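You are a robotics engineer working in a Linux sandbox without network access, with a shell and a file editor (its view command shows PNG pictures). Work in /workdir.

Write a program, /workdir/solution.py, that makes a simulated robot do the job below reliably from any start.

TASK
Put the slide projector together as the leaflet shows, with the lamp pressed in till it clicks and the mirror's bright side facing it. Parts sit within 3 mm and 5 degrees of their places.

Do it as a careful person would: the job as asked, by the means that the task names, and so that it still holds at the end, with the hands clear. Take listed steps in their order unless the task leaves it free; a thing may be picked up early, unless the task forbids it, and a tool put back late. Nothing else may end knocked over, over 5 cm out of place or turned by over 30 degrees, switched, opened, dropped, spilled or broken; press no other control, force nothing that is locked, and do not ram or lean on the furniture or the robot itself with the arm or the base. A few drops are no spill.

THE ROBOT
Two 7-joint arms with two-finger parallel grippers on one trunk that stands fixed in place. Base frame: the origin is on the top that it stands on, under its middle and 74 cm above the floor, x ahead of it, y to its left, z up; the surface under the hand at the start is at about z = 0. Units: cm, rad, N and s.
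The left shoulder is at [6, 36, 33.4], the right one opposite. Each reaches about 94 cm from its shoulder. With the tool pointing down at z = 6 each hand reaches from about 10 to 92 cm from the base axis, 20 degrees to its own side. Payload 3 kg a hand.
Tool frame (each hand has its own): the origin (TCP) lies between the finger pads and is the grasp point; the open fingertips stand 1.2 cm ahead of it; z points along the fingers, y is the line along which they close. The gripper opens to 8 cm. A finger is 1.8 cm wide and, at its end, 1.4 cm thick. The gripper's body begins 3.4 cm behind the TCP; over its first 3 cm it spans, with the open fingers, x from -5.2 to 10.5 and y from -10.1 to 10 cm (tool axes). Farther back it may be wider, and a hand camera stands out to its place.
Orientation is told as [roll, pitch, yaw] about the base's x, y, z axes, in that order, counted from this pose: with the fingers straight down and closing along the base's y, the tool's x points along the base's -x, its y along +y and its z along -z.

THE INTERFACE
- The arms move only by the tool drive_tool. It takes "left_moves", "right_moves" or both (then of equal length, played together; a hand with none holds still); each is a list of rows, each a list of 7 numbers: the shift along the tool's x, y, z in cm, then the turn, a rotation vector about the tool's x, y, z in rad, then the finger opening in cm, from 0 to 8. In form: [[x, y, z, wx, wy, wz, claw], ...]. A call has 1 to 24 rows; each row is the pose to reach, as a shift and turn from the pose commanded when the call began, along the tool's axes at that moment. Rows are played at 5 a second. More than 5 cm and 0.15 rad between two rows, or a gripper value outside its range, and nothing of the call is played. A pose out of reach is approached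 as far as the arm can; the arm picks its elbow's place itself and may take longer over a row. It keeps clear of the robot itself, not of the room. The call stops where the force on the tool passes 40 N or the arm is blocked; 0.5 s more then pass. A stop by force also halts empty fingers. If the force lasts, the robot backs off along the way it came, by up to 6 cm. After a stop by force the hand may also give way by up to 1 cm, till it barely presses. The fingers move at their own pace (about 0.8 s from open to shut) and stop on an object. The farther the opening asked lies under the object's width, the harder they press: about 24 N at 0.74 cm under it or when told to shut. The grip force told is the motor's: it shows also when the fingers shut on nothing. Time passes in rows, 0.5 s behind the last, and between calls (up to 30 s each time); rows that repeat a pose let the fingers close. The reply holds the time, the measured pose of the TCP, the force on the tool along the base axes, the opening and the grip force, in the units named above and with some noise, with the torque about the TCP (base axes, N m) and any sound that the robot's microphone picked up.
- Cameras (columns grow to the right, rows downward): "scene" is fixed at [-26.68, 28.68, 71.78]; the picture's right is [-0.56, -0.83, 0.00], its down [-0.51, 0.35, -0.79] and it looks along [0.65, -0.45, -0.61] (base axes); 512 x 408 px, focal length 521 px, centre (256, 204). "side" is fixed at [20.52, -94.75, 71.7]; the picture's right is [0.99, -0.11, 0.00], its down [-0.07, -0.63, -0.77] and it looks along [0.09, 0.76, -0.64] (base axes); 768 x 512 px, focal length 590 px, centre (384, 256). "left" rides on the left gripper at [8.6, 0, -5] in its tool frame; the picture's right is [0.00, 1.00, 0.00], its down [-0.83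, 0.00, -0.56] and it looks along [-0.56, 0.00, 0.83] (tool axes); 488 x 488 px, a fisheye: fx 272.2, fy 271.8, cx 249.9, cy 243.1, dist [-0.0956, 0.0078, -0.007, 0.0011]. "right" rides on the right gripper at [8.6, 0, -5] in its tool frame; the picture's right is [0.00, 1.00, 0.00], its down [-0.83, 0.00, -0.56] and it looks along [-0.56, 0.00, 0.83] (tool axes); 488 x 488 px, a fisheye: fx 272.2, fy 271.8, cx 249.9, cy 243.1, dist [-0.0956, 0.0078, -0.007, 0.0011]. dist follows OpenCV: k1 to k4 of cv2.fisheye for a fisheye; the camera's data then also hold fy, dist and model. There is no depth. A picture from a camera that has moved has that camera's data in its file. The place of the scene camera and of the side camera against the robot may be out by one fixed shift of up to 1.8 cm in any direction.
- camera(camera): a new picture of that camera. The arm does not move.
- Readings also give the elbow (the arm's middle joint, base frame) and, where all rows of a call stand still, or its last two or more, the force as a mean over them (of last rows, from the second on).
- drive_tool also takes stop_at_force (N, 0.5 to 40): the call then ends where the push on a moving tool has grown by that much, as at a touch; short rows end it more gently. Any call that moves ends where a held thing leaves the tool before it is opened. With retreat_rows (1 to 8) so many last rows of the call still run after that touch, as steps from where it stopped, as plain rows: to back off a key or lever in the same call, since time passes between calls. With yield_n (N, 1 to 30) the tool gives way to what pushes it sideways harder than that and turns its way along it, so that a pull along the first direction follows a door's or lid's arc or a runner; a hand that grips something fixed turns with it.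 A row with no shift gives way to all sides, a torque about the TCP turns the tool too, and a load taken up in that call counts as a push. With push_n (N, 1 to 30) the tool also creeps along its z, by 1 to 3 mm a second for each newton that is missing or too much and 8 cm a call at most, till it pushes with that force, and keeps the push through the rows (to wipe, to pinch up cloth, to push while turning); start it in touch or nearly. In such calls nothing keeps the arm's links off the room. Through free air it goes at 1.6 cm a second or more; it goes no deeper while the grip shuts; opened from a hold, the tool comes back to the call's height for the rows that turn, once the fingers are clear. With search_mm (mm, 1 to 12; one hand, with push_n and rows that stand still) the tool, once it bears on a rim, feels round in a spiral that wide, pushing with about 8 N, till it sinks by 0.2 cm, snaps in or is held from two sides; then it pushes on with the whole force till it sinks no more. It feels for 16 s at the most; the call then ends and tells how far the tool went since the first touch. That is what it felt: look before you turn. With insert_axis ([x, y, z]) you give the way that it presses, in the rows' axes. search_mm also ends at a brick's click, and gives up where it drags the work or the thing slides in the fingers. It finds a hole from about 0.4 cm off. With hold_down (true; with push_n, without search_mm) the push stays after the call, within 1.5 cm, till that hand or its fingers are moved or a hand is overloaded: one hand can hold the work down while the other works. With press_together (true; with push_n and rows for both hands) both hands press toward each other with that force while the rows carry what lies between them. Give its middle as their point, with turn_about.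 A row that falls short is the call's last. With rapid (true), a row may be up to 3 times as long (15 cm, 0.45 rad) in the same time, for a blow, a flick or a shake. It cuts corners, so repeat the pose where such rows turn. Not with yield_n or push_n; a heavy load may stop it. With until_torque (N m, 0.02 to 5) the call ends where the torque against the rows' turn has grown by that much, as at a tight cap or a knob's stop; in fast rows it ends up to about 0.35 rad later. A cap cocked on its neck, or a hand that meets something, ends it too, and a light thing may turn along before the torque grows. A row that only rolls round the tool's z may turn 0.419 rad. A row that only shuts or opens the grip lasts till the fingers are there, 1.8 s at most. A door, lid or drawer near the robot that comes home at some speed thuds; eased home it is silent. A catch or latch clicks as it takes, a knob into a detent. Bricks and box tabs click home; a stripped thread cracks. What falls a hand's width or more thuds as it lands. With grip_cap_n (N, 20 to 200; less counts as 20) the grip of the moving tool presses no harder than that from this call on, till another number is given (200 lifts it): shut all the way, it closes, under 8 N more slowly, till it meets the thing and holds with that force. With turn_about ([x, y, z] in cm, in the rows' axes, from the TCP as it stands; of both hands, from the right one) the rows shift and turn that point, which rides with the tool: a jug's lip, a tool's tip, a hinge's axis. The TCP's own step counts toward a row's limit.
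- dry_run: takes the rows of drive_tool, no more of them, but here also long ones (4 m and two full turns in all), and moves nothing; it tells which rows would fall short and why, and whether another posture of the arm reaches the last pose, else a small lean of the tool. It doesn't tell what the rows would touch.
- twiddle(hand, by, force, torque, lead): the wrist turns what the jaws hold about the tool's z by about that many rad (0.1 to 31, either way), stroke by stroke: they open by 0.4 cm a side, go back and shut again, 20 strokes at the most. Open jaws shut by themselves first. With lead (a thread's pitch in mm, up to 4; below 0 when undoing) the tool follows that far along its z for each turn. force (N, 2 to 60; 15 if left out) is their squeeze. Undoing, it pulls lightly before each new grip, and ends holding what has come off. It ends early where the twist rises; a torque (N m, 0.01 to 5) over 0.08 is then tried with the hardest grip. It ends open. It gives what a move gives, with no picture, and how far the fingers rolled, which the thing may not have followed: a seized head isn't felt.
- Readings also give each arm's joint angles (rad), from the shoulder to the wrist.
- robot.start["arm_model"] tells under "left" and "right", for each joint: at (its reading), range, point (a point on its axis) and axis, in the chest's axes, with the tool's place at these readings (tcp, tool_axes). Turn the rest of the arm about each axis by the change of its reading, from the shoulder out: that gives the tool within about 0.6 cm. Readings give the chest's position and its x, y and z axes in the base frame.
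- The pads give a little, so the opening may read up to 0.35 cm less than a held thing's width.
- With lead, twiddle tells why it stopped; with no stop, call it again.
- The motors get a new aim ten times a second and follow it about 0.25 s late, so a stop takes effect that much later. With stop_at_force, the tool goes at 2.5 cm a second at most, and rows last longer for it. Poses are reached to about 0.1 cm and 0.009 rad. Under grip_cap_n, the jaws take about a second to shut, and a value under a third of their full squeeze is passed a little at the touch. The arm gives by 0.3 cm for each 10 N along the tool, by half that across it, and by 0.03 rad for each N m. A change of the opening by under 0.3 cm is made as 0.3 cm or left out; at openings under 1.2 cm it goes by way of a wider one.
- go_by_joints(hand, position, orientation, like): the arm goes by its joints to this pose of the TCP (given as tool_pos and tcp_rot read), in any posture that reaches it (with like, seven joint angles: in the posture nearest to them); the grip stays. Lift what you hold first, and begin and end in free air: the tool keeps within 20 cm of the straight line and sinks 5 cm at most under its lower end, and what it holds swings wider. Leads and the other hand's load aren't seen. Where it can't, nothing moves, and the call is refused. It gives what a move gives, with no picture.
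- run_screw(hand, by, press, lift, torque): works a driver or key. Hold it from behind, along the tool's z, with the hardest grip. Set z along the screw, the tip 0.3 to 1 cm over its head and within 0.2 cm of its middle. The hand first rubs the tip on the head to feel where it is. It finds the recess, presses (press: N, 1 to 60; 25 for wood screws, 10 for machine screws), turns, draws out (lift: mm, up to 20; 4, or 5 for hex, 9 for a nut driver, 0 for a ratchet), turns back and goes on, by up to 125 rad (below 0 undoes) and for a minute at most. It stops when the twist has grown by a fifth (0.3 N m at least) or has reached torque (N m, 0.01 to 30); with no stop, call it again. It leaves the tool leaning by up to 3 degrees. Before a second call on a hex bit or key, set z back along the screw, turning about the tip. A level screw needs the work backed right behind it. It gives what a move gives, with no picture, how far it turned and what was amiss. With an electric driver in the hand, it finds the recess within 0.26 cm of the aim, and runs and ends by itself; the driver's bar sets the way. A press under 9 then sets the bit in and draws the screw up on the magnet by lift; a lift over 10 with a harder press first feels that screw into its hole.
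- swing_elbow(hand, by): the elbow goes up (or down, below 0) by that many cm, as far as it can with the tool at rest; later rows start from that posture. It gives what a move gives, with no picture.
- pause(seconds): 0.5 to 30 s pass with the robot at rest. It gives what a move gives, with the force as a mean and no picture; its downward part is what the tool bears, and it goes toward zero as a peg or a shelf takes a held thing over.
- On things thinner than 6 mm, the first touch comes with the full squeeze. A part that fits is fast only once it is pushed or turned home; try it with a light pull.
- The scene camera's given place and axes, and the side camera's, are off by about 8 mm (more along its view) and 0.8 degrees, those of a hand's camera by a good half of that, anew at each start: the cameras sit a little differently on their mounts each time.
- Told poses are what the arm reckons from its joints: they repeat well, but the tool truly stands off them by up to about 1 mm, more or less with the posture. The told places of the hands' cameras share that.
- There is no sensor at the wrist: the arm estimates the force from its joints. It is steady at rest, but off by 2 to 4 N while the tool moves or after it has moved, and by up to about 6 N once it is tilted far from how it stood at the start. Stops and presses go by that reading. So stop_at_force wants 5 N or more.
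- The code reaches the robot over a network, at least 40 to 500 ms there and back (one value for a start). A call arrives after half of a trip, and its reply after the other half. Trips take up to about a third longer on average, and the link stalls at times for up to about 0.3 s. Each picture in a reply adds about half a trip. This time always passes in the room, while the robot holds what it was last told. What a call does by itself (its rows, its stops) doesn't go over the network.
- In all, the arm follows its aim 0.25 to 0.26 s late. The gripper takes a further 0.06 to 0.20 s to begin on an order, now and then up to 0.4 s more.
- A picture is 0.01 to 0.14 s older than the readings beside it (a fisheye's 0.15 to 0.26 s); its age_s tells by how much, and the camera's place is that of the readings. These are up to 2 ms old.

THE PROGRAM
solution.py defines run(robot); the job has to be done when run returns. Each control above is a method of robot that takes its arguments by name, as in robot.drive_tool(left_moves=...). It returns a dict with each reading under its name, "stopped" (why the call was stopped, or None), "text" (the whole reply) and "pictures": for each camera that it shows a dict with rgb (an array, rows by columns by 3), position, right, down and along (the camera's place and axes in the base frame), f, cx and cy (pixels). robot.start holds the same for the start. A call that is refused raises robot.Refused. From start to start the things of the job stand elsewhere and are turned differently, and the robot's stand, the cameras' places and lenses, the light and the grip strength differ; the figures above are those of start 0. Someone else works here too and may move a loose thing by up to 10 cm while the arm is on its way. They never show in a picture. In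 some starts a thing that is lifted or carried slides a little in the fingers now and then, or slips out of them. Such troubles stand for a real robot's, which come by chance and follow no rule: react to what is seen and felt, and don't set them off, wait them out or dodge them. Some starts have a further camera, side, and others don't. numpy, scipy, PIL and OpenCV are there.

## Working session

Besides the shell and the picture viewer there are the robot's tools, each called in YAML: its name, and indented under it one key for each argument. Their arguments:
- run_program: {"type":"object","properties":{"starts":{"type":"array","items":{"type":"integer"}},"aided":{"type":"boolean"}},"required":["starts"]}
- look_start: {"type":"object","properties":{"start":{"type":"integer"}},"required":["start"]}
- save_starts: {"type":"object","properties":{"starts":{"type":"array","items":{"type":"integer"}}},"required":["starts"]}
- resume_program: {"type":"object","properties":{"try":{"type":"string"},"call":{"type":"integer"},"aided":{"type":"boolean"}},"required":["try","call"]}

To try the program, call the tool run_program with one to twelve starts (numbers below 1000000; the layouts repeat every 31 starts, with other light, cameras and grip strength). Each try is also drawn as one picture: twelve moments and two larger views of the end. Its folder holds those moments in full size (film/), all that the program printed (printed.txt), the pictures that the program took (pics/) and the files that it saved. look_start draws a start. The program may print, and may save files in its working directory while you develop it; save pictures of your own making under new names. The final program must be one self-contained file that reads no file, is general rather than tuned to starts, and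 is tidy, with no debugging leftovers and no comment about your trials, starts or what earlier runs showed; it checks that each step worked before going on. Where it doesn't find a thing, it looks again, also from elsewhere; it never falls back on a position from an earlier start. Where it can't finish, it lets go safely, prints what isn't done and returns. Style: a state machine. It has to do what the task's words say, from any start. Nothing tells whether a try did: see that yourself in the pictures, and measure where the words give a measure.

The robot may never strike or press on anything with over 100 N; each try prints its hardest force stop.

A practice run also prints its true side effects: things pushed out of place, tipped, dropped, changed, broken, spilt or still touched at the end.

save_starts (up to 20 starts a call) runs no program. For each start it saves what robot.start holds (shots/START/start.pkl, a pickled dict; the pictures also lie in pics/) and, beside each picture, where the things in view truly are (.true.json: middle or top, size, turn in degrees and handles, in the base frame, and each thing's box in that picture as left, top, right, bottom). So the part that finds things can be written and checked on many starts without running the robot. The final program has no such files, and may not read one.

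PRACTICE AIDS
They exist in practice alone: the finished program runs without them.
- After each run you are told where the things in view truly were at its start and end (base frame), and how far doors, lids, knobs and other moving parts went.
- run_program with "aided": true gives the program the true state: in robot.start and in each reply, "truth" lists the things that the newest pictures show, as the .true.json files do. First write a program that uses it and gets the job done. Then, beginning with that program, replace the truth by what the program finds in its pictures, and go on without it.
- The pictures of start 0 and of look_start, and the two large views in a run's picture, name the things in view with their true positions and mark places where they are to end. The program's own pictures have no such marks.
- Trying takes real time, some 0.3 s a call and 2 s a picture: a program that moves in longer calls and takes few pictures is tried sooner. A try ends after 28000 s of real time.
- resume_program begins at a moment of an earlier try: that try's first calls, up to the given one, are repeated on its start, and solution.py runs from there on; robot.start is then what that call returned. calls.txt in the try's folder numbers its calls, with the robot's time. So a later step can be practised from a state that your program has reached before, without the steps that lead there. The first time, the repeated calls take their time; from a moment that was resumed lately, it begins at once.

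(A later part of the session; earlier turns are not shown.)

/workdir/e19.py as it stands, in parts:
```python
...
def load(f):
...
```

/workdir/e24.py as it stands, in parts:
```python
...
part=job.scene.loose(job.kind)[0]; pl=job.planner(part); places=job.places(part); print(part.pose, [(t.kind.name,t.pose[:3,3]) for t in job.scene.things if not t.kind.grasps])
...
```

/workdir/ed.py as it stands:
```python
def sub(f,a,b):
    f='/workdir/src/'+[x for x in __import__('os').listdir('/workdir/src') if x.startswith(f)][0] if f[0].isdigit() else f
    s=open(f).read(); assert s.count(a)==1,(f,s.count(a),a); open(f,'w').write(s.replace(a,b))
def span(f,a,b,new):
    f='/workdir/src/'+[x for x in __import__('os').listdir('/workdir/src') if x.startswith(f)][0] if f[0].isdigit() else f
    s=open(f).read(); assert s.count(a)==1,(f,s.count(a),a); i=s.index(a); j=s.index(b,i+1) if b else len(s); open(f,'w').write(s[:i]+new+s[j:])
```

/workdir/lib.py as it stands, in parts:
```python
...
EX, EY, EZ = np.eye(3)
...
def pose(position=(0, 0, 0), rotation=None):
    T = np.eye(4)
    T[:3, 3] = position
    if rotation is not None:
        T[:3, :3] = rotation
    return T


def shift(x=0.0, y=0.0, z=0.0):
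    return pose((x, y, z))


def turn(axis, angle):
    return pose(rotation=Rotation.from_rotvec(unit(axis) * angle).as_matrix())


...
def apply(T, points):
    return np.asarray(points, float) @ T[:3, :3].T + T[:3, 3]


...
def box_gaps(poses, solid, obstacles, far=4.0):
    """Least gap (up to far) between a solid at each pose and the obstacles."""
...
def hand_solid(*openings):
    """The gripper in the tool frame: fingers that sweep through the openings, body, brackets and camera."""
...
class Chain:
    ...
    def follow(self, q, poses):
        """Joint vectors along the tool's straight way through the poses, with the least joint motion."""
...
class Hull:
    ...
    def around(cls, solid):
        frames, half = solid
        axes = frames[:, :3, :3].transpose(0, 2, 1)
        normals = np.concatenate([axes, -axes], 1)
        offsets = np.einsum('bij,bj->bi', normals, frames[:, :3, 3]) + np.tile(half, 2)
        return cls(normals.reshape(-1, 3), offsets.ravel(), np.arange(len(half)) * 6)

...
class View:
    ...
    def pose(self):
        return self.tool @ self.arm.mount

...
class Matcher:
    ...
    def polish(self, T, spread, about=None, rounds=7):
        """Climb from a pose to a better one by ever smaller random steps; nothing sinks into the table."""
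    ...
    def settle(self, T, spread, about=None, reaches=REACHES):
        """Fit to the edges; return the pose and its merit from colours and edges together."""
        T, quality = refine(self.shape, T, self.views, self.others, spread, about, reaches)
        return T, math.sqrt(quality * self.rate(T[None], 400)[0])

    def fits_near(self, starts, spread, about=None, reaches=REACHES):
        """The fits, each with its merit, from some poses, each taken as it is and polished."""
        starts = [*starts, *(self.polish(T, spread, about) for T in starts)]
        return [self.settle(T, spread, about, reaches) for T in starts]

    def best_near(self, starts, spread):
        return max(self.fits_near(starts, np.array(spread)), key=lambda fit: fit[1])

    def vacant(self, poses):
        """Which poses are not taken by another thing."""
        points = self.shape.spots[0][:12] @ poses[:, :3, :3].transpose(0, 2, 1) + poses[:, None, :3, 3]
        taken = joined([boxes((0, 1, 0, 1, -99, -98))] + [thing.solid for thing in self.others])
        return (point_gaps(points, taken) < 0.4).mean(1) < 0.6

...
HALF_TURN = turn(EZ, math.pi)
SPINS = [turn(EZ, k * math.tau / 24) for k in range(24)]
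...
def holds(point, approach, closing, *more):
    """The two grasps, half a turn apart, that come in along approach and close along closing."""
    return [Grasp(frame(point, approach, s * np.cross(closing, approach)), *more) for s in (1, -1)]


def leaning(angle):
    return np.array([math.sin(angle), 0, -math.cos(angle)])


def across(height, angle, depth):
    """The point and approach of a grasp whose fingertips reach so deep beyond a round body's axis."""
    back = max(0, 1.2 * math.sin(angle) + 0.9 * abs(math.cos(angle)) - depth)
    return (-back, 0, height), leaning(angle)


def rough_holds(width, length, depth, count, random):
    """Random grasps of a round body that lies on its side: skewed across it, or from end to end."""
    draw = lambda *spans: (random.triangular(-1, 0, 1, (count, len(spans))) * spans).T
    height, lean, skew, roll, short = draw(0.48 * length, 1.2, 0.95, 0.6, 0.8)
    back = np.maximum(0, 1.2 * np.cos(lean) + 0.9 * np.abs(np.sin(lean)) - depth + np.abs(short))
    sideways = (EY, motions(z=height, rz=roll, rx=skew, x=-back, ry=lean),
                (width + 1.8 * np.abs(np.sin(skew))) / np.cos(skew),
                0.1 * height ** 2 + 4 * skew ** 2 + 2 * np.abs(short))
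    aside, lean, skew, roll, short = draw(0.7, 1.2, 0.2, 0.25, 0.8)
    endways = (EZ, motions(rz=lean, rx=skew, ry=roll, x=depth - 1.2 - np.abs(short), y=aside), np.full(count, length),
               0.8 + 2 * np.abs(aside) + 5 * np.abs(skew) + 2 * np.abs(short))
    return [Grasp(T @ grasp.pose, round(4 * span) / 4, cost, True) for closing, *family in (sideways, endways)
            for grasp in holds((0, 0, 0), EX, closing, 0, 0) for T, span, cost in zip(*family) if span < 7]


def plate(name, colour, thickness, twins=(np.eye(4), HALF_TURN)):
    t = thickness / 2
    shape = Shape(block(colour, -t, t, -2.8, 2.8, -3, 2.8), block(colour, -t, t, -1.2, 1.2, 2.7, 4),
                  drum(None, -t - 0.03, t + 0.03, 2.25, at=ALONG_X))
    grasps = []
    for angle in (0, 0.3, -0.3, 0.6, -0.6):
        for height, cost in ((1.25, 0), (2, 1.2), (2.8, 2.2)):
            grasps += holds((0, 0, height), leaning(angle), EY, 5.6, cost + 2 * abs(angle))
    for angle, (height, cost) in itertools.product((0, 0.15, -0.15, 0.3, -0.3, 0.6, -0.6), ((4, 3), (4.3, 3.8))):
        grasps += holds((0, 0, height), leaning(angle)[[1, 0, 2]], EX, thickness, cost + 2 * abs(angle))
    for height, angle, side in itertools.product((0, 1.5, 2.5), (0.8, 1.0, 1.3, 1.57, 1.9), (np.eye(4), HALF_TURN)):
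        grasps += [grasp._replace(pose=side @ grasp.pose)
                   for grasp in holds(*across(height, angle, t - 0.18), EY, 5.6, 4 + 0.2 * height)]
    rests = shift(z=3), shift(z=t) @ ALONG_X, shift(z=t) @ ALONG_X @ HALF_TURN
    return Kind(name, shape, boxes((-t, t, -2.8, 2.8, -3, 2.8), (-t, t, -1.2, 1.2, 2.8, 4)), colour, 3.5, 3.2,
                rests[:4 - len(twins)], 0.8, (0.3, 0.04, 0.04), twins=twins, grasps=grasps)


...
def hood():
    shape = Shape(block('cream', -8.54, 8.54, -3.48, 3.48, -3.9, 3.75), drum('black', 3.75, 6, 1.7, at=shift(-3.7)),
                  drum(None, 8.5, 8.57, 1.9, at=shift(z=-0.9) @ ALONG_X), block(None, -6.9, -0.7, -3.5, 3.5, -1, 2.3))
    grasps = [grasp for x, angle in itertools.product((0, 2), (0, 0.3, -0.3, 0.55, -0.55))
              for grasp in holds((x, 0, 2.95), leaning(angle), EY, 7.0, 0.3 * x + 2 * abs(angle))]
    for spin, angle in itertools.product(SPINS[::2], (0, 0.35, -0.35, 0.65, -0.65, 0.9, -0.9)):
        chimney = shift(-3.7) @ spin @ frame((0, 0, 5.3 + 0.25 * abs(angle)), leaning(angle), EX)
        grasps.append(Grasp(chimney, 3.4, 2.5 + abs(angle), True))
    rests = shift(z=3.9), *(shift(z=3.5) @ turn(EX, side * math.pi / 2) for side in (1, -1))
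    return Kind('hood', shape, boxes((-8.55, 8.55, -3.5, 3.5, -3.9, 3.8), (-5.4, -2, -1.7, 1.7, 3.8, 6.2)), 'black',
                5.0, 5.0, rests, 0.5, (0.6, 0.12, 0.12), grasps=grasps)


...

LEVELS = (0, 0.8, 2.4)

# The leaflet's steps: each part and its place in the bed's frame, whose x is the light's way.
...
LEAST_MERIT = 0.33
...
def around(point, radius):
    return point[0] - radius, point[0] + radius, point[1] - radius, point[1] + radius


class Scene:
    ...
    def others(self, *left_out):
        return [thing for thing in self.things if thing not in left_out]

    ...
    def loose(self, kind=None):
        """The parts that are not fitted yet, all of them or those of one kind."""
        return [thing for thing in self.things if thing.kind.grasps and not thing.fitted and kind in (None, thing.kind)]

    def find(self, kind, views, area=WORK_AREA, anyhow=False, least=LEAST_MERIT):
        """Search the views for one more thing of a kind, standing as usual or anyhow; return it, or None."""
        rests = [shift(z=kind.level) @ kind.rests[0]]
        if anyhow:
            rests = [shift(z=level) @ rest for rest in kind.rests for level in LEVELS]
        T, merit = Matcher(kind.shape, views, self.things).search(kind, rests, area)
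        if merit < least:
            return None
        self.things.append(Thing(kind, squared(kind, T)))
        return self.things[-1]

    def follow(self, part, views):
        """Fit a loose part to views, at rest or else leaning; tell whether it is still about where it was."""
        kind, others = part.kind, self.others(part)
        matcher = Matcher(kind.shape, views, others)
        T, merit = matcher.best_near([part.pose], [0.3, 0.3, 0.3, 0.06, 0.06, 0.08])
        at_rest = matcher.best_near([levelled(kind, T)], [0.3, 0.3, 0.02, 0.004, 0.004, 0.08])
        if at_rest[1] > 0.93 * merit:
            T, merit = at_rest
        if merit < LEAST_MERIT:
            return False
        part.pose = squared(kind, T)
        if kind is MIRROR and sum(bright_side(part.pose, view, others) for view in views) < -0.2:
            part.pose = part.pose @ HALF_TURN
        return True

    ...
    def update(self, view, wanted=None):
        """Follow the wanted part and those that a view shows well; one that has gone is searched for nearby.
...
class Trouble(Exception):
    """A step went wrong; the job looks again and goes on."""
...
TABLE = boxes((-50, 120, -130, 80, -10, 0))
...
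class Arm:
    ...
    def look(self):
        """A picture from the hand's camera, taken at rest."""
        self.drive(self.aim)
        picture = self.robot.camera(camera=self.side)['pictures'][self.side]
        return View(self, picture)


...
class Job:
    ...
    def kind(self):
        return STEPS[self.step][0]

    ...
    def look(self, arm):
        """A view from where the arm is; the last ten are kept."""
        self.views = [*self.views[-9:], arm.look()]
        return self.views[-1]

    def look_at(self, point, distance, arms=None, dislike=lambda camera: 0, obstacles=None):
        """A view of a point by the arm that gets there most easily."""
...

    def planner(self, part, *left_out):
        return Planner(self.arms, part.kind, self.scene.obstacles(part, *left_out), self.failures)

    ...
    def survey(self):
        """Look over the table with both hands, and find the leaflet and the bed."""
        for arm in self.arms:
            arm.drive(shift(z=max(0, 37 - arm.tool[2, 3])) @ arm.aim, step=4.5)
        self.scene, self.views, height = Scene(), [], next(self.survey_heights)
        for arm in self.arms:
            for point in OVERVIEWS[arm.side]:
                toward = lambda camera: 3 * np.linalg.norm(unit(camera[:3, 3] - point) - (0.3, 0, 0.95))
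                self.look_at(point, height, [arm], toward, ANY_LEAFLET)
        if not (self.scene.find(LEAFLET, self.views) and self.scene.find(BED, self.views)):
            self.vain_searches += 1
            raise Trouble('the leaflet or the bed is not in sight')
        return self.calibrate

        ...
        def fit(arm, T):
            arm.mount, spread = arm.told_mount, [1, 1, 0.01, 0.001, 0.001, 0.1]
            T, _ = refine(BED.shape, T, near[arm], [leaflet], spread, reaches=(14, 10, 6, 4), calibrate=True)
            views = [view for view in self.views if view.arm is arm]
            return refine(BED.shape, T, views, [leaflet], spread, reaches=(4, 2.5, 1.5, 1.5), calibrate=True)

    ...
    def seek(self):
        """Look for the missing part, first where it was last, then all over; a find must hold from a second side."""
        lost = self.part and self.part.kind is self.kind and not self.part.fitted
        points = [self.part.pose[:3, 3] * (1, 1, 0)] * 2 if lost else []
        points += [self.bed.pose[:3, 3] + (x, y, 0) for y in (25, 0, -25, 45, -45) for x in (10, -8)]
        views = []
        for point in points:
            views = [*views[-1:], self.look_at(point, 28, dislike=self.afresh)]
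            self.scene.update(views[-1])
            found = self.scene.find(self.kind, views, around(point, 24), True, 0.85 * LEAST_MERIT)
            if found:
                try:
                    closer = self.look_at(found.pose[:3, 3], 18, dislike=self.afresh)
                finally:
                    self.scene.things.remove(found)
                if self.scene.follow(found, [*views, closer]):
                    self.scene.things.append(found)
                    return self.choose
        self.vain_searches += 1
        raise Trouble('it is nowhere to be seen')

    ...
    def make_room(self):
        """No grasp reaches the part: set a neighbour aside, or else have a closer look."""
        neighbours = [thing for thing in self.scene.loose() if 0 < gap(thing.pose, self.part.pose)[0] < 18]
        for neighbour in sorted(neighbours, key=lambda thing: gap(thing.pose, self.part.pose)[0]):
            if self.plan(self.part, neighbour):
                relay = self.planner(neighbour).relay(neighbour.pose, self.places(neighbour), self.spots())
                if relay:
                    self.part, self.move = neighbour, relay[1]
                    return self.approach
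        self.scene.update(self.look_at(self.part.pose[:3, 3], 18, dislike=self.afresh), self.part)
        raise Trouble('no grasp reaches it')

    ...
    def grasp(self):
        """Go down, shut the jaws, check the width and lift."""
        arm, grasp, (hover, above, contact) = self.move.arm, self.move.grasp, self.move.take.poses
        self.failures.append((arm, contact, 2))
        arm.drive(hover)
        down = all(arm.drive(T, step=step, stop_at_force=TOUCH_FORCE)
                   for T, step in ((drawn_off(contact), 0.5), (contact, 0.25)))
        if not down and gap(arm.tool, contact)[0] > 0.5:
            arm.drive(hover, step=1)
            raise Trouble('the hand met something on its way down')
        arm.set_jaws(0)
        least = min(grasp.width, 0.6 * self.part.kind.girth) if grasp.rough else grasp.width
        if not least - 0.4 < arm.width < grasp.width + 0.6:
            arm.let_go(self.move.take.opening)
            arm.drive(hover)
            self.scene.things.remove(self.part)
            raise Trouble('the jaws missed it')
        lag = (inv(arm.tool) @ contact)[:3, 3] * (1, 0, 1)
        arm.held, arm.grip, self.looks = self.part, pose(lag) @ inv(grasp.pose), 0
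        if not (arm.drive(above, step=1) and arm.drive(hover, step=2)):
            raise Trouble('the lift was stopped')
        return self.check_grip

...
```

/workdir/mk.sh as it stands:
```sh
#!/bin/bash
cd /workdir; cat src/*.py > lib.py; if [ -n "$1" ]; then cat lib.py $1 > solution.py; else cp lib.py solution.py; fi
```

```bash
cd /workdir && cat e25.py; echo ------; cat e24.py; echo ------; cat e19.py; echo ------; cat tail.py; echo -----; cat drop_part.py; echo ----; cat lg.sh; echo ----; cat dr.py; ls runs | tail -22
```

```text
from rp import *
np.set_printoptions(precision=2,suppress=True,linewidth=200)
CASES=[('032_start1',BARREL,[90,91,100],(24.6,-27.1,3.4)),('032_start8',BARREL,[60,61,162],(60.1,16.9,3.4)),('032_start2',CONDENSER,[42,43],(32.3,-25.3,4.8)),
 ('032_start3',FILTER,[35,36,37],(35.2,-8.5,2.1)),('032_start0',CONDENSER,[24,25],(26.5,-1.4,2.3)),('032_start4',CARRIER,[67,68],(27.1,1.3,2.3)),('032_start5',CONDENSER,[40,41],(48.9,-2.6,1.3)),
 ('032_start5',HOOD,[63,64],(48.6,-43.1,3.9)),('031_start71',BARREL,[71,72,73],(24.9,-35.7,7.2))]
def wide(m,T):
    spread=np.array([0.8,0.8,1.2,0.3,0.3,0.2])
    starts=[m.polish(T,spread,rounds=11) for _ in range(6)]
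    return [m.settle(S,0.25*spread) for S in starts]
def mid(kind,T): return apply(T,(0,0,{HOOD:1.1,BARREL:0,LAMP:0}.get(kind,.5)))
ims=[]
for run,kind,sel,c in CASES:
    A,V=load(rundir(run),sel); S=Scene()
    others=[t for t in V[0].things if not(t.kind is kind and not t.fitted and np.linalg.norm(t.pose[:3,3]-c)<6)]
    for vs in(V[:1],V[:2]):
        S.things=list(others); t=time.time(); rests=[shift(z=l)@r for r in kind.rests for l in (*LEVELS,4.7)]
        T,merit=Matcher(kind.shape,vs,others).search(kind,rests,around(c,24))
        print(run,kind.name,len(vs),'search %.2f'%merit,T is not None and mid(kind,T)-c,'%.1fs'%(time.time()-t))
    if T is None: continue
    m=Matcher(kind.shape,V,others); t=time.time(); fits=wide(m,T); T2,q=max(fits,key=lambda f:f[1])
    print('    wide',np.array([f[1] for f in fits]),mid(kind,T2)-c,'tilt %.0f'%np.degrees(np.arccos(T2[2,2])),'%.1fs'%(time.time()-t))
    for v in V[:2]: ims.append(overlay(v,[Thing(kind,T2)],2,(np.array(c),75)))
save('view/sheet.png',grid(ims,6))
------
from e19 import *
job,arm=load(sorted(glob.glob(sys.argv[1]))[-1])
part=job.scene.loose(job.kind)[0]; pl=job.planner(part); places=job.places(part); print(part.pose, [(t.kind.name,t.pose[:3,3]) for t in job.scene.things if not t.kind.grasps])
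for g in pl.grasps:
    T=part.pose@g.pose; c=pl.crowding(T[None],hand_solid(g.width,min(8,g.width+0.9)))
    if np.isfinite(c[0]):
        print(g.pose[:3,3],g.pose[:3,2],T[:3,2],T[:3,0],'%.2f'%c[0],[bool(pl.way(a,part.pose,g,min(8,g.width+.9),(0,.5,1))) for a in job.arms],[bool(pl.put(a,g,places)) for a in job.arms])
t=time.time(); print(job.plan(part) is not None,time.time()-t)
------
import pickle,glob,sys,time
from lib import *
np.set_printoptions(precision=2,suppress=True,linewidth=200)
start=pickle.load(open('shots/0/start.pkl','rb'))
class R: pass
r=R(); r.start=start
def load(f):
    job=Job(r); d=pickle.load(open(f,'rb'))
    kinds={k.name:k for k in globals().values() if isinstance(k,Kind)}
    for n,T,fit in d['things']:
        t=Thing(kinds[n],T); t.fitted=fit; job.scene.things.append(t)
        if n==BED.name: job.bed=t
    for k,(kind,goal) in enumerate(STEPS[:d['step']]):
        job.fitted[k]=True
    arm=job.arms[d['side']=='right']; arm.joints=d['q']; arm.tool=arm.aim=d['tool']; arm.width=d['width']; arm.other.joints=d['oq']; arm.other.tool=arm.other.chain.tool(d['oq'])
    if d['held']:
        arm.held=min((t for t in job.scene.things if t.kind.name==d['held']),key=lambda t:gap(t.pose,d['tool'])[0]); arm.grip=d['grip']
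    return job,arm
if __name__=='__main__':
    job,arm=load(glob.glob('runs/031_start76/v039*')[0])
    pl=job.planner(arm.held); put=pl.put(arm,Grasp(inv(arm.grip),arm.width,0,False),job.places(arm.held))
    goal=put[1][0].posture; print(arm.joints,goal)
    obs=job.scene.obstacles(arm.held); solid=arm.solid()
    ends=np.array([arm.joints,goal])
    sink=min(0, box_gaps(arm.chain.tool(ends), solid, ANY_PART).min() - 2); print('sink',sink)
    o2=joined([obs,moved(shift(z=sink),ANY_PART)])
    print(arm.room(ends,o2,solid,arm.other.joints))
    steps=np.linspace(*ends,20)
    print(arm.room(steps,o2,solid,arm.other.joints)); print(arm.room(steps,boxes(),solid,arm.other.joints)); print(arm.room(steps,boxes(),None,arm.other.joints))
    print(box_gaps(arm.chain.tool(steps),solid,STAND,20))
    print(arm.chain.tool(steps)[:,:3,3])
    for i in range(3):
        t=time.time()
        try: print(arm.route(goal,obs))
        except Trouble as e: print(e)
        print(time.time()-t)
------

# ---- development wrapper ----
import pickle, time, sys
np.set_printoptions(precision=2,suppress=True,linewidth=200)
LOG=open('log.txt','w'); NV=[0]; STATE=['']; JOB=[None]; TRUTH={}
def log(*a): print(*a,file=LOG,flush=True)
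class Spy:
    def __init__(s,r): s.r=r; s.start=r.start; s.Refused=r.Refused; s.n=0
    def __getattr__(s,n):
        def f(**kw):
            s.n+=1
            try: rep=getattr(s.r,n)(**kw)
            except s.r.Refused as e: log('   REFUSED',n,str(e)[:200]); raise
            if 'truth' in rep: TRUTH['t']=rep['truth']
            if n=='dry_run':
                if 'short' in rep['text']: log('   dry',rep['text'][:250])
            elif n!='camera':
                side=kw.get('hand') or ('left' if 'left_moves' in kw else 'right'); g=lambda k:np.array(rep[side+'_'+k])
                st=rep['stopped'] or ''; st='TOUCH' if 'as much as was asked' in st else ('STOP '+st[st.find('):')+2:][:90] if st else '')
                log('   #%d %s %s t%.0f'%(s.n,n[:5],side[0],rep['t']),g('tool_pos'),'F',g('wrist_force').round(0),'w',g('grip_width'),st,'HEARD '+str(rep['heard']) if rep.get('heard') else '')
            elif rep.get('heard'): log('   HEARD',rep['heard'])
            return rep
        return f
_View=View.__init__
def _view(self,arm,pic):
    _View(self,arm,pic); j=JOB[0]; self.n=NV[0]
    pickle.dump(dict(pic=pic,side=arm.side,tool=arm.tool,q=arm.joints,oq=arm.other.joints,width=arm.width,mount=arm.mount,truth=TRUTH.get('t'),step=j.step,
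        things=[(t.kind.name,t.pose,t.fitted) for t in j.scene.things],held=arm.held and arm.held.kind.name,grip=arm.grip),open(f'v{NV[0]:03d}_{STATE[0]}.pkl','wb')); log('   view',NV[0]); NV[0]+=1
View.__init__=_view
FITS=[]
_best=Matcher.fits_near
def _b(self,*a,**k):
    r=_best(self,*a,**k); FITS.append('%.2f'%max(f[1] for f in r)); return r
Matcher.fits_near=_b
def _tilt(k,T): return '%.2f'%gap(squared(k,T),levelled(k,T))[1]
_fol=Scene.follow
def _f(self,part,view):
    FITS.clear(); T=part.pose; r=_fol(self,part,view); log('      follow',part.kind.name,r,*FITS,part.pose[:3,3],'tilt',_tilt(part.kind,part.pose),'moved %.2f %.2f'%misfit(part.kind,T,part.pose)); return r
Scene.follow=_f
_fh=Scene.follow_held
def _h(self,view,rough,known):
    FITS.clear(); g=view.arm.grip; p=view.arm.held; FITS.append('%.2f'%Matcher(p.kind.shape,[view],self.others(p)).settle(p.pose,[0.1,0.04,0.1,0.008,0.015,0.008],view.arm.tool)[1]); r=_fh(self,view,rough,known); log('      held',r,*FITS,untwist(view.arm.grip@inv(g))); return r
Scene.follow_held=_h
_sr=Job.sits_right
def _r(self,part,goal,views):
    slack=2.5 if part.kind is LAMP else 1
    FITS.clear(); m=Matcher(part.kind.shape,views,self.scene.others(part)); T,q=m.settle(goal,slack*np.array([0.06,0.06,0.04,0.01,0.01,0.01]))
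    r=_sr(self,part,goal,views); log('      sits',part.kind.name,r,'%.2f'%q,*FITS,untwist(inv(goal)@T),'' if r else untwist(inv(goal)@part.pose)); return r
Job.sits_right=_r
_fb=Scene.follow_bed
def _fb2(self,views,anywhere=False):
    B=[t for t in self.things if t.kind is BED][0]; a=B.pose; _fb(self,views,anywhere); b=B.pose; log('      follow_bed',len(views),b[:3,3],'%.3f'%heading(b[:,0]),'same' if a is b else 'MOVED')
Scene.follow_bed=_fb2
_search=Matcher.search
def _se(self,kind,rests,area):
    t0=time.process_time(); T,m=_search(self,kind,rests,area); log('      search',kind.name,'%.2f'%m,T is not None and (T[:3,3],T[:3,kind.axis]),'%.0fs'%(time.process_time()-t0)); return T,m
Matcher.search=_se
_bs=bright_side
def bright_side(*a):
    r=_bs(*a); log('      bright %.2f'%r); return r
def _wrap(name):
    f=getattr(Job,name)
    def g(self,*a):
        if 1: STATE[0]=name.replace('_',''); log(name,self.kind.name,'cpu %.0f'%time.process_time())
        try: r=f(self,*a)
        except Trouble as e: log('TROUBLE',e); raise
        if name in('choose','make_room','replan') and r.__name__ in('approach','carry'):
            m=self.move; log('   move',self.part.kind.name,m.arm.side,'final' if m.final else 'relay','w',m.grasp.width,'rough'*m.grasp.rough,m.grasp.pose[:3,3],m.grasp.pose[:3,2],*(('take',m.take.poses[-1][:3,3],m.take.poses[-1][:3,2],'%.1f'%m.take.opening) if m.take else ()),'put',m.put.poses[-1][:3,3],m.put.poses[-1][:3,2],m.put.opening)
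        if name=='calibrate': log('   bed',self.bed.pose[:3,3],'%.4f'%heading(self.bed.pose[:,0]),[untwist(inv(a.told_mount)@a.mount) for a in self.arms])
        if name=='line_up': log('      bedfit',(self.seat-self.move.target)[:2,3])
        if name in('lower','feel'): log('      above %.2f'%(self.part.pose[2,3]-self.move.target[2,3]),(self.part.pose-self.seat)[:2,3])
        return r
    g.__name__=name; setattr(Job,name,g)
for _n in list(vars(Job))[list(vars(Job)).index('survey'):]:
    if not _n.startswith('_') and _n not in('park','seated'): _wrap(_n)
def run(robot):
    JOB[0]=Job(Spy(robot)); JOB[0].run()
-----
# ---- dev: drop parts by opening the jaws
VAIN_SEARCHES=1
RNG=[None]; DROP={'when':None,'n':collections.Counter()}
_drive=Arm.drive; _gbj=Arm.go_by_joints; _grasp=Job.grasp
def _drop(arm):
    DROP['when']=None; DROP['n'][JOB[0].step]+=1
    log('DROP',arm.held.kind.name,arm.held.pose[:3,3])
    _drive(arm,arm.aim,min(8,arm.width+2),rest=4); _drive(arm,arm.aim,0,rest=4)
def grasp(self):
    if RNG[0] is None: RNG[0]=np.random.default_rng(int(abs(self.bed.pose[0,3]*1e4))+SEED)
    DROP['when']=None
    if DROP['n'][self.step]<1 and RNG[0].uniform()<0.75: DROP['when']=RNG[0].choice(['lift','carry','top'],p=[.5,.35,.15])
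    return _grasp(self)
Job.grasp=grasp
def drive(self,goal,*a,**k):
    if self.held and DROP['when']=='lift' and k.get('step')==2:
        _drive(self,between(self.aim,goal,RNG[0].uniform(.2,1)),step=2); _drop(self)
    if self.held and DROP['when']=='top' and STATE[0]=='checkgrip' and JOB[0].looks==1: _drop(self)
    return _drive(self,goal,*a,**k)
Arm.drive=drive
def gbj(self,begin,end,halvings=2):
    if self.held and DROP['when']=='carry' and RNG[0].uniform()<0.6:
        _gbj(self,begin,begin+RNG[0].uniform(.1,.9)*(end-begin),halvings); _drop(self); return False
    return _gbj(self,begin,end,halvings)
Arm.go_by_joints=gbj
SEED=0
----
#!/bin/bash
# lg.sh RUN [from-pattern] [lines]   (env G: drop pattern)
d=$(ls -d /workdir/runs/$1* | tail -1)
awk -v p="${2:-.}" 'f||$0~p{f=1;print}' $d/log.txt | grep -v "${G:-#[0-9]* \(go_by\|drive\).*w [0-9.]* *$}" | sed 's/  */ /g; s/array//g; s/\[ /[/g; s/ \]/]/g; s/-0\. /0 /g; s/0\. /0 /g; s/-*0\.\]/0]/g; s/ cpu [0-9]*$//' | cut -c1-${W:-200} | head -${3:-80}
----
# dr.py RUN : drops, true landing, what followed
import glob,re,sys,pickle,numpy as np
NAMES={'lamp':'projector lamp','mirror':'lamp mirror','condenser':'condenser lens','heat filter':'heat filter','hood':'lamp hood','slide carrier':'slide carrier','lens barrel':'lens barrel'}
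for d in sorted(glob.glob('runs/%s*'%sys.argv[1])):
    L=open(d+'/log.txt').read().split('\n')
    for i,l in enumerate(L):
        m=re.match(r'DROP (.*?) \[(.*)\]',l)
        if not m: continue
        views=[];tr=[];found=None
        for l2 in L[i+1:]:
            if l2.startswith(('advance','DROP')): break
            if l2.strip().startswith('view'): views.append(int(l2.split()[1]))
            if l2.startswith('TROUBLE'): tr.append(' '.join(l2.split()[1:5]))
            if l2.startswith('approach') and found is None: found=len(views)
        t=[]
        for v in views[1:4] or views:
            r=pickle.load(open(glob.glob(d+'/v%03d*'%v)[0],'rb')); t=[x for x in r['truth'] or [] if x['name']==NAMES[m[1]] and not (abs(x['centre'][2]-5.9)<.1 or abs(x['centre'][2]-4.3)<.05) ]
            if t: break
        print(d[9:],m[1],'z%.0f'%float(m[2].split()[2]),'v%d'%views[0],[(x['centre'],x['yaw'],x.get('tilt')) for x in t],'found',found,'views',len(views),dict((k,tr.count(k)) for k in tr[1:]))
029_start53
030_start2
030_start25
030_start3
031_start66
031_start67
031_start69
031_start71
031_start72
031_start76
031_start92
031_start95
031_start96
031_start99
032_start0
032_start1
032_start2
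032_start3
032_start4
032_start5
032_start6
032_start8
```

```bash
cd /workdir && cp -r src src_old6 && cat > /tmp/e.py <<'EOF'
import sys; sys.path.insert(0,'/workdir')
from ed import *
sub('20','''    def vacant(self, poses):''','''    def fits_around(self, T):
        """The fits from several wide climbs, for a part that may lean on something."""
        spread = np.array([0.8, 0.8, 1.2, 0.3, 0.3, 0.2])
        return [self.settle(self.polish(T, spread, rounds=11), 0.25 * spread) for _ in range(6)]

    def vacant(self, poses):''')
sub('28','''        T, merit = matcher.best_near([part.pose], [0.3, 0.3, 0.3, 0.06, 0.06, 0.08])
''','''        fits = matcher.fits_near([part.pose], np.array([0.3, 0.3, 0.3, 0.06, 0.06, 0.08]))
        T, merit = max(fits + (matcher.fits_around(part.pose) if len(views) > 1 else []), key=lambda fit: fit[1])
''')
sub('28','''for level in LEVELS]''','''for level in (*LEVELS, RAIL_LEVEL)]''')
sub('25','''LEVELS = (0, 0.8, 2.4)
''','''# The heights of the table, the boards and the bed, and of the rails on which a dropped part may come to lie.
LEVELS, RAIL_LEVEL = (0, 0.8, 2.4), 4.7
''')
span('40','''        views = []
        for point in points:''','''        self.vain_searches += 1
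        raise Trouble('it is nowhere''','''        views = []
        for point in points:
            with contextlib.suppress(Trouble):
                views = [*views[-1:], self.look_at(point, 28, dislike=self.afresh)]
                self.scene.update(views[-1])
                found = self.scene.find(self.kind, views, around(point, 24), True, 0.85 * LEAST_MERIT)
                if found and self.confirm(found, views):
                    return self.choose
''')
sub('40','''    def planner(self, part, *left_out):''','''    def confirm(self, found, views):
        """Whether a find holds from a further side; else it is struck out."""
        try:
            closer = self.look_at(found.pose[:3, 3], 18, dislike=self.afresh)
        finally:
            self.scene.things.remove(found)
        holds_up = self.scene.follow(found, [*views, closer])
        self.scene.things += [found] * holds_up
        return holds_up

    def planner(self, part, *left_out):''')
sub('40','''        """No grasp reaches the part: set a neighbour aside, or else have a closer look."""''','''        """No grasp reaches the part: set a neighbour aside, or else find out anew how it lies."""''')
sub('40','''        self.scene.update(self.look_at(self.part.pose[:3, 3], 18, dislike=self.afresh), self.part)
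        raise Trouble('no grasp reaches it')''','''        self.scene.things.remove(self.part)
        raise Trouble('no grasp reaches it')''')
span('25','''    for height, angle, side in itertools.product((0, 1.5, 2.5)''','''    rests = shift(z=3), shift(z=t)''','''    for height, angle in itertools.product((0, 1.5, 2.5), (0.8, 1.0, 1.3, 1.57, 1.9)):
        grasps += both_faces(holds(*across(height, angle, t - 0.18), EY, 5.6, 4 + 0.2 * height))
    for angle in np.linspace(0.37, 2.77, 9):
        for height in (-1.8, 0, 1.8):
            grasps += both_faces(holds(*across(height, angle, t - 0.18), EY, 5.6, 6, True))
        point, approach = (v[[0, 2, 1]] for v in np.array(across(0, angle, t - 0.18)))
        grasps += both_faces(holds(point + 0.5 * EZ, approach, EZ, 7.0, 7, True))
    for edge, angle in itertools.product((EY, -EY, -EZ), (0, 0.5, -0.5)):
        grasps += holds(2.8 * edge, apply(turn(EX, angle), -edge), EX, thickness, 8, True)
''')
sub('25','''def rough_holds(''','''def both_faces(grasps):
    return grasps + [grasp._replace(pose=HALF_TURN @ grasp.pose) for grasp in grasps]


def rough_holds(''')
span('25','''    for spin, angle in itertools.product(SPINS[::2]''','''    rests = shift(z=3.9), *''','''    slants = (0, 5.3, 0), (0.35, 5.4, 0), (0.65, 5.45, 0), (0.9, 5.5, 0), (1.2, 5.1, 0.45), (1.5, 5, 0.45)
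    for spin, (angle, height, back) in itertools.product(SPINS[::2], slants):
        chimney = holds(height * EZ - back * leaning(angle), leaning(angle), EY, 3.4, 2.5 + angle + 4 * back, True)
        grasps += [grasp._replace(pose=shift(-3.7) @ spin @ grasp.pose) for grasp in chimney[:2 if angle else 1]]
''')
EOF
python /tmp/e.py && ./mk.sh tail.py && export OMP_NUM_THREADS=1 && python e24.py 'runs/032_start0/v*makeroom*' | cut -c1-170 | tail -12;  python e24.py 'runs/032_start5/v*makeroom*' | cut -c1-170| tail -12; python e24.py 'runs/032_start1/v*makeroom*' | cut -c1-170| tail -8
```

```text
[[ 0.   -0.09  1.   49.36]
 [-0.    1.    0.09  4.35]
 [-1.   -0.    0.    0.6 ]
 [ 0.    0.    0.    1.  ]] [('leaflet', array([ 45.95, -21.33,  -0.  ])), ('bed', array([ 28.66, -20.01,  -0.01])), ('glass board', array([25.88,  7.68,  0.04])), ('hood
[-0.99  0.    0.5 ] [ 0.96 -0.3   0.  ] [ 0.03 -0.3  -0.96] [-0.08  0.95 -0.3 ] 1.11 [True, True] [False, False]
True 71.1490707397461
[[  0.15  -0.18   0.97  47.49]
 [ -0.99  -0.03   0.15 -43.11]
 [  0.    -0.98  -0.18   4.16]
 [  0.     0.     0.     1.  ]] [('leaflet', array([ 51.7 , -25.05,   0.06])), ('bed', array([ 33.62, -25.03,   0.02])), ('glass board', array([32.96,  2.11, -0.01])), ('
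False 3.859360456466675
[[ 0.04  1.   -0.   41.91]
 [-1.    0.04  0.    9.44]
 [ 0.    0.    1.    3.8 ]
 [ 0.    0.    0.    1.  ]] [('leaflet', array([ 50.83, -13.9 ,   0.03])), ('bed', array([ 33.65, -14.96,   0.06])), ('glass board', array([32.84, 13.27, -0.01])), ('hood
False 36.1138072013855
```

```bash
cd /workdir && cat > e26.py <<'EOF'
from e19 import *
job,arm=load(sorted(glob.glob(sys.argv[1]))[int(sys.argv[2])])
print(job.step,job.kind.name)
for t in job.scene.things: print(t.kind.name,t.fitted,t.pose[:3,3],t.pose[:3,0],t.pose[:3,2])
for part in job.scene.loose(job.kind):
  pl=job.planner(part); print('part',part.pose[:3,3],len(pl.grasps),len(part.kind.grasps))
  n=0
  rows=[]
  for g in pl.grasps:
    T=part.pose@g.pose; hand=hand_solid(g.width,min(8,g.width+0.9))
    if T[2,2]>-0.25: continue
    f=[box_gaps(T[None],tuple(p[:6] for p in hand),t.solid)[0] for t in job.scene.others(part)]+[box_gaps(T[None],tuple(p[:6] for p in hand),TABLE)[0]]
    b=[box_gaps(T[None],tuple(p[6:] for p in hand),t.solid)[0] for t in job.scene.others(part)]+[box_gaps(T[None],tuple(p[6:] for p in hand),TABLE)[0]]
    names=[t.kind.name for t in job.scene.others(part)]+['table']
    rows.append((min(min(f),min(b)),g.pose[:3,3],T[:3,2],T[:3,0],'%.2f'%min(f),names[np.argmin(f)],'%.2f'%min(b),names[np.argmin(b)]))
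  for r in sorted(rows,key=lambda r:-r[0])[:6]: print(*r[1:])
EOF
export OMP_NUM_THREADS=1; python e26.py 'runs/032_start5/v*makeroom*' -1; python e26.py 'runs/032_start1/v*makeroom*' -1; ./lg.sh 032_start1 DROP 400 | grep -n "DROP\|TROUBLE\|advance\|move" | head -40
```

```text
5 hood
leaflet False [ 51.7  -25.05   0.06] [ 1.  0. -0.] [ 0. -0.  1.]
bed False [ 33.62 -25.03   0.02] [ 0. -1. -0.] [ 0. -0.  1.]
slide carrier False [24.1  -2.07  3.8 ] [-0.03  1.   -0.  ] [0. 0. 1.]
glass board False [32.96  2.11 -0.01] [ 0.03 -1.   -0.  ] [ 0. -0.  1.]
hood board False [ 31.16 -54.08  -0.  ] [-0.02 -1.    0.  ] [-0.  0.  1.]
lens barrel False [ 20.52 -58.56   2.95] [-0.    0.01 -1.  ] [-0.49  0.87  0.01]
lamp True [ 33.62 -16.43   5.81] [ 0. -1. -0.] [ 0. -0.  1.]
mirror True [ 33.62 -12.83   5.43] [ 0. -1. -0.] [ 0. -0.  1.]
condenser True [ 33.63 -20.23   5.42] [ 0. -1. -0.] [ 0. -0.  1.]
condenser True [ 33.63 -27.23   5.42] [ 0. -1. -0.] [ 0. -0.  1.]
heat filter True [ 33.63 -23.73   5.42] [ 0. -1. -0.] [ 0. -0.  1.]
hood False [ 47.49 -43.11   4.16] [ 0.15 -0.99  0.  ] [ 0.97  0.15 -0.18]
part [ 47.49 -43.11   4.16] 85 152
[-3.7  -0.42  5.26] [-0.52 -0.08 -0.85] [-0.84 -0.13  0.53] -0.71 leaflet -4.88 leaflet
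[-3.91 -0.36  5.26] [-0.43 -0.54 -0.73] [ 0.88 -0.05 -0.48] -0.10 leaflet -8.25 leaflet
[-3.7  -0.42  5.26] [-0.52 -0.08 -0.85] [ 0.84  0.13 -0.53] -0.71 leaflet -8.38 leaflet
[-3.49 -0.36  5.26] [-0.57  0.38 -0.73] [ 0.82  0.31 -0.48] -1.64 leaflet -8.70 leaflet
[-3.7  -0.45  5.03] [-0.25 -0.04 -0.97] [ 0.96  0.15 -0.25] -0.10 leaflet -8.72 leaflet
[-3.7  0.   5.5] [-0.67 -0.5  -0.55] [-0.71  0.21  0.67] -1.39 leaflet -8.93 leaflet
2 condenser
leaflet False [ 50.83 -13.9    0.03] [ 1.   -0.04 -0.  ] [0. 0. 1.]
bed False [ 33.65 -14.96   0.06] [ 0. -1.  0.] [0. 0. 1.]
hood False [ 41.94 -50.42   4.7 ] [-0.98  0.19 -0.  ] [-0.  0.  1.]
heat filter False [32.63 16.97  3.8 ] [-0.04  1.   -0.  ] [-0.  0.  1.]
slide carrier False [24.    8.82  3.79] [-0.02  1.    0.  ] [-0. -0.  1.]
condenser False [41.91  9.44  3.8 ] [ 0.04 -1.    0.  ] [-0.  0.  1.]
glass board False [32.84 13.27 -0.01] [ 0.03 -1.   -0.  ] [ 0. -0.  1.]
hood board False [ 31.08 -44.27   0.  ] [-0.04 -1.   -0.  ] [-0. -0.  1.]
lens barrel False [ 26.83 -36.55   2.86] [-0.  0. -1.] [-0.2   0.98  0.  ]
lamp True [33.63 -6.36  5.84] [ 0. -1.  0.] [0. 0. 1.]
condenser False [41.92  9.47  3.81] [ 0.03 -1.    0.  ] [-0.  0.  1.]
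mirror True [33.63 -2.76  5.46] [ 0. -1.  0.] [0. 0. 1.]
part [41.91  9.44  3.8 ] 264 280
[ 1.07 -0.    2.5 ] [-0.03  0.72 -0.7 ] [ 0.03 -0.7  -0.72] -0.01 condenser 1.22 bed
[ 1.07 -0.    2.5 ] [-0.03  0.72 -0.7 ] [-0.03  0.7   0.72] -0.01 condenser 1.74 mirror
[ 1.03 -0.    1.8 ] [-0.03  0.62 -0.78] [ 0.03 -0.78 -0.62] -0.01 condenser 1.24 bed
[ 1.03 -0.    1.8 ] [-0.03  0.62 -0.78] [-0.03  0.78  0.62] -0.01 condenser 1.95 condenser
[ 1.07 -0.    1.5 ] [-0.03  0.72 -0.7 ] [ 0.03 -0.7  -0.72] -0.01 condenser 0.70 mirror
[ 1.07 -0.    1.5 ] [-0.03  0.72 -0.7 ] [-0.03  0.7   0.72] -0.01 condenser 1.02 mirror
part [41.92  9.47  3.81] 264 280
[ 1.07 -0.    2.5 ] [-0.02  0.72 -0.7 ] [ 0.02 -0.7  -0.72] -0.01 condenser 1.10 bed
[ 1.07 -0.    2.5 ] [-0.02  0.72 -0.7 ] [-0.02  0.7   0.72] -0.01 condenser 1.84 mirror
[ 1.03 -0.    1.8 ] [-0.02  0.62 -0.78] [ 0.02 -0.78 -0.62] -0.01 condenser 1.11 bed
[ 1.03 -0.    1.8 ] [-0.02  0.62 -0.78] [-0.02  0.78  0.62] -0.01 condenser 1.92 condenser
[ 1.07 -0.    1.5 ] [-0.02  0.72 -0.7 ] [ 0.02 -0.7  -0.72] -0.01 condenser 0.71 mirror
[ 1.07 -0.    1.5 ] [-0.02  0.72 -0.7 ] [-0.02  0.7   0.72] -0.01 condenser 1.13 mirror
1:DROP lamp [49.72 -22.02 27.91]
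3:TROUBLE it has slipped out of the fingers
10: follow lamp True 0.61 0.61 [48.42 -35.03 1.3] tilt 0.00 moved 0.03 0.01
12: move lamp right relay w 6.75 rough [-0.53 0.12 -0.04] [0.97 -0.23 0.07] take [48.29 -35.04 1.83] [0.24 0.01 -0.97] 8.0 put [57.96 -62.84 1.83] [0.07 -0.23 -0.97] 7.75
15: follow lamp True 0.58 0.58 [48.38 -34.99 1.3] tilt 0.00 moved 0.06 0.02
29: move lamp right final w 2.5 [-0.45 0 1.2] [0.82 0 -0.57] take [59.2 -62.96 1.75] [-0.57 0 -0.82] 4.3 put [34.02 -6.13 7.04] [-0.71 -0.41 -0.57] 3.5
32: follow hood True 0.39 0.48 [41.94 -50.42 4.7] tilt 0.00 moved 0.49 0.12
33: follow lamp True 0.57 0.56 [58.02 -62.9 1.3] tilt 0.00 moved 0.06 0.01
53:advance lamp
55: move mirror left final w 5.6 [0 0 1.25] [0 0 -1.] take [41.71 17.51 5.29] [0 0.01 -1.] 7.4 put [33.63 -2.76 6.71] [0 0 -1.] 6.6
59: follow mirror True 0.66 0.63 [41.62 17.4 3.8] tilt 0.00 moved 0.29 0.02
60: follow heat filter True 0.60 0.59 [32.61 17.05 3.8] tilt 0.00 moved 0.08 0.00
61: follow condenser True 0.56 0.55 [41.93 9.36 3.79] tilt 0.00 moved 0.34 0.04
62: follow condenser True 0.42 0.41 [32.9 9. 3.8] tilt 0.00 moved 0.21 0.02
64:DROP mirror [41.63 17.44 12.1]
67:TROUBLE it has slipped out of the fingers
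72: follow heat filter True 0.65 0.68 [32.58 17.09 3.8] tilt 0.00 moved 0.04 0.01
73: follow condenser True 0.53 0.52 [41.91 9.44 3.8] tilt 0.00 moved 0.08 0.01
74: follow condenser False 0.23 0.22 [32.9 9. 3.8] tilt 0.00 moved 0.00 0.00
76: follow condenser True 0.46 0.36 [42.13 9.78 5.29] tilt 0.07 moved 0.04 0.02
81: follow mirror True 0.59 0.57 [41.47 17.57 3.8] tilt 0.00 moved 0.13 0.02
83: move mirror right final w 5.6 [0 0 2.] [0 0 -1.] take [41.47 17.57 5.8] [0 0 -1.] 7.4 put [33.63 -2.76 7.46] [0 0 -1.] 6.6
86: follow heat filter True 0.62 0.60 [32.7 17.13 3.8] tilt 0.00 moved 0.13 0.01
88: follow mirror True 0.62 0.62 [41.55 17.43 3.8] tilt 0.00 moved 0.16 0.02
109:advance mirror
111: move condenser left final w 5.6 [0 0 2.8] [0 0 -1.] take [42.13 9.97 8.09] [0 -0.07 -1.] 7.4 put [33.64 -10.16 8.26] [0 0 -1.] 6.6
114: follow heat filter True 0.59 0.58 [32.6 17.04 3.8] tilt 0.00 moved 0.14 0.02
115: follow condenser True 0.50 0.53 [41.9 9.38 3.81] tilt 0.00 moved 1.56 0.07
116:TROUBLE it lies otherwise than planned for
121: follow heat filter True 0.72 0.71 [32.76 17.16 3.79] tilt 0.00 moved 0.20 0.01
122: follow condenser True 0.56 0.57 [42.11 9.44 3.8] tilt 0.00 moved 0.21 0.01
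123:TROUBLE no grasp reaches it
128: follow heat filter True 0.67 0.65 [32.76 17.12 3.79] tilt 0.00 moved 0.04 0.03
129: follow condenser True 0.56 0.52 [41.96 9.51 3.67] tilt 0.02 moved 0.21 0.02
130:TROUBLE no grasp reaches it
135: follow heat filter True 0.56 0.56 [32.72 17.18 3.8] tilt 0.00 moved 0.07 0.02
136: follow condenser True 0.44 0.40 [41.94 9.43 3.66] tilt 0.01 moved 0.08 0.03
137:TROUBLE no grasp reaches it
142: follow heat filter True 0.59 0.58 [32.62 16.96 3.8] tilt 0.00 moved 0.25 0.02
143: follow condenser True 0.36 0.36 [41.99 9.26 3.8] tilt 0.00 moved 0.22 0.01
```

```bash
cd /workdir && cat > /tmp/e.py <<'EOF'
import sys; sys.path.insert(0,'/workdir')
from ed import *
sub('28','''        if merit < LEAST_MERIT:
            return False
        part.pose = squared''','''        if merit < LEAST_MERIT or not matcher.vacant(T[None])[0]:
            return False
        part.pose = squared''')
EOF
python /tmp/e.py; ./mk.sh tail.py; grep -n "STOP" runs/032_start*/log.txt | cut -c1-200 | head -20; G=zzzz ./lg.sh 032_start4 "DROP slide" 75 | cut -c1-190
```

```text
runs/032_start0/log.txt:277:   #176 drive l t291 [35.09  4.63 13.3 ] F [-0. -0.  2.] w 0.96 STOP  the held thing left the tool; the commanded pose is now the measured one 
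runs/032_start0/log.txt:344:   #219 drive l t419 [54.47 11.98 11.55] F [ 0. -0.  1.] w 0.03 STOP  the held thing left the tool; the commanded pose is now the measured one 
runs/032_start4/log.txt:735:   #475 drive r t921 [ 55.55 -59.64   3.59] F [-0.  0.  1.] w 4.4 STOP  the held thing left the tool; the commanded pose is now the measured one 
runs/032_start4/log.txt:780:   #504 go_by r t1001 [ 16.04 -13.78  34.56] F [-1. -0.  0.] w 4.16 STOP  the held thing left the tool; the commanded pose is now the measured one HEARD thud
runs/032_start4/log.txt:827:   #534 go_by l t1099 [32.04 -7.89 13.46] F [-2. -3.  3.] w 0.0 STOP  the force on the tool passed its limit at 62 N (the readings are from after the stop); th 
runs/032_start4/log.txt:973:   #630 go_by r t1296 [ 45.   -54.68  16.68] F [0. 1. 1.] w 2.75 STOP  the held thing left the tool; the commanded pose is now the measured one HEARD thud
runs/032_start6/log.txt:257:   #161 drive l t328 [33.63 -6.42  6.71] F [0. 0. 1.] w 2.58 STOP  it sank and bears again, or is held from two sides; the commanded pose is now the measure HEARD snap
DROP slide carrier [27.17 2.06 17.34]
 #427 drive l t749 [27.16 2.11 18.53] F [-2. 1. 3.] w 7.59 HEARD thud
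 #428 drive l t754 [27.16 2.11 18.56] F [-3. -1. 2.] w 0.0 
TROUBLE it has slipped out of the fingers
recover slide carrier
 #429 drive l t755 [27.16 2.11 18.56] F [-3. 0 2.] w 0.0 
choose slide carrier
seek slide carrier
 #430 go_by l t757 [21.63 -5.91 18.54] F [-3. -1. 3.] w 0.0 
 #431 drive l t757 [21.64 -5.9 18.54] F [-3. -1. 3.] w 0.0 
 view 67
 search slide carrier 0.60 (([27.13, 1.83, 1.44]), ([0.08, 0.01, -1.])) 1s
 #433 go_by l t761 [36.51 1.84 17.17] F [-2. 0 -1.] w 0.0 
 #434 drive l t762 [36.49 1.82 17.17] F [-2. 0 0] w 0.0 
 view 68
 follow slide carrier True 0.67 0.57 [27.05 1.75 1.81] tilt 0.23 moved 0.39 0.18
choose slide carrier
 move slide carrier right relay w 5.6 [-1.16 0 0] [0.95 0 0.32] take [26.81 1.89 2.94] [0.23 -0.43 -0.87] 7.4 put [34. 33.02 1.61] [0.32 0 -0.95] 6.6
approach slide carrier
 #436 go_by l t793 [36.55 1.8 33.23] F [-1. -1. -2.] w 0.0 
 #437 go_by l t795 [45.61 20.75 65.72] F [-2. -2. 0] w 0.0 
 #438 go_by l t797 [45.67 20.73 49.7] F [0 -1. 1.] w 0.0 
 #439 go_by r t799 [50.98 -26.49 36.91] F [-2. 0 1.] w 6.59 
 #440 go_by r t801 [26.85 1.86 15.54] F [0 0 1.] w 6.59 
 #441 drive r t803 [26.84 1.84 15.53] F [0 0 1.] w 7.4 
 #442 drive r t803 [26.84 1.84 15.53] F [0 1. 1.] w 7.4 
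 view 69
 follow slide carrier True 0.74 0.62 [27.02 1.8 1.91] tilt 0.39 moved 0.11 0.17
grasp slide carrier
 #445 drive r t805 [26.74 2.08 15.57] F [0 0 0] w 7.4 
 #446 drive r t810 [26.28 2.02 4.97] F [0 -1. 2.] w 7.4 
 #447 drive r t812 [26.74 2.06 3.] F [0 0 1.] w 7.4 
 #448 drive r t814 [26.74 2.06 3.] F [0 0 1.] w 5.56 
 #449 drive r t815 [26.74 2.06 5.03] F [-1. 0 0] w 5.56 
 #450 drive r t817 [26.7 2.05 15.54] F [0 -2. 0] w 5.56 
check_grip slide carrier
 #451 drive r t818 [26.71 2.06 15.52] F [0 -2. 0] w 5.56 
 view 70
 held True 0.63 0.70 [0.1 0.02 -0.16 0 0.01 0.01]
replan slide carrier
set_down slide carrier
 #453 go_by r t850 [56.43 -33.83 32.93] F [-1. -1. 0] w 5.56 
 #454 go_by r t853 [58.04 -58.94 21.02] F [-1. -1. 1.] w 5.56 
 #455 drive r t858 [58.06 -58.92 9.25] F [0 0 2.] w 5.56 
 #456 drive r t862 [58.05 -58.94 2.98] F [0 -1. 2.] w 5.56 
 #457 drive r t864 [57.99 -59.03 2.91] F [0 -1. 0] w 7.56 
 #458 drive r t865 [57.91 -58.44 4.83] F [0 -2. 1.] w 7.56 
 #459 drive r t868 [57.89 -58.5 15.77] F [0 0 -1.] w 7.56 
TROUBLE it hung badly and was laid down
recover slide carrier
choose slide carrier
seek slide carrier
 #460 go_by r t869 [64.25 -56.09 19.71] F [-1. 0 2.] w 7.56 
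 #461 drive r t870 [64.21 -56.14 19.74] F [-1. 0 1.] w 7.56 
 view 71
 search slide carrier 0.83 (([58.09, -59.38, 0.51]), ([0.01, 0 , -1.])) 2s
 #463 go_by r t875 [56.9 -59.43 18.8] F [0 1. 2.] w 7.56 
 #464 drive r t876 [56.9 -59.39 18.77] F [-1. 1. 1.] w 7.56 
 view 72
 follow slide carrier True 0.81 0.81 [58.08 -59.38 0.45] tilt 0.00 moved 0.06 0.02
choose slide carrier
 move slide carrier right relay w 5.6 [-1.13 0 2.5] [0.96 0 -0.27] take [55.6 -59.65 1.57] [0.27 0.03 -0.96] 7.4 put [56.87 27.02 5.5] [0.96 0 -0.27] 6.6
approach slide carrier
 #466 go_by r t907 [55.62 -59.69 14.57] F [0 1. 4.] w 7.56 
 #467 drive r t908 [55.63 -59.66 14.62] F [0 0 3.] w 7.56 
 #468 drive r t909 [55.63 -59.66 14.62] F [0 0 3.] w 7.56 
 view 73
 follow slide carrier True 0.76 0.73 [58.08 -59.37 0.45] tilt 0.00 moved 0.01 0.00
grasp slide carrier
 #471 drive r t910 [55.62 -59.66 14.62] F [0 1. 3.] w 7.56 
 #472 drive r t916 [55.61 -59.67 3.58] F [-1. 0 2.] w 7.56 
 #473 drive r t918 [55.64 -59.66 1.64] F [-1. 1. 2.] w 7.56 
 #474 drive r t920 [55.64 -59.65 1.62] F [-1. 1. 2.] w 5.51 
 #475 drive r t921 [55.55 -59.64 3.59] F [0 0 1.] w 4.4 STOP the held thing left the tool; the commanded pose is now the measured one 
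TROUBLE the lift was stopped
```

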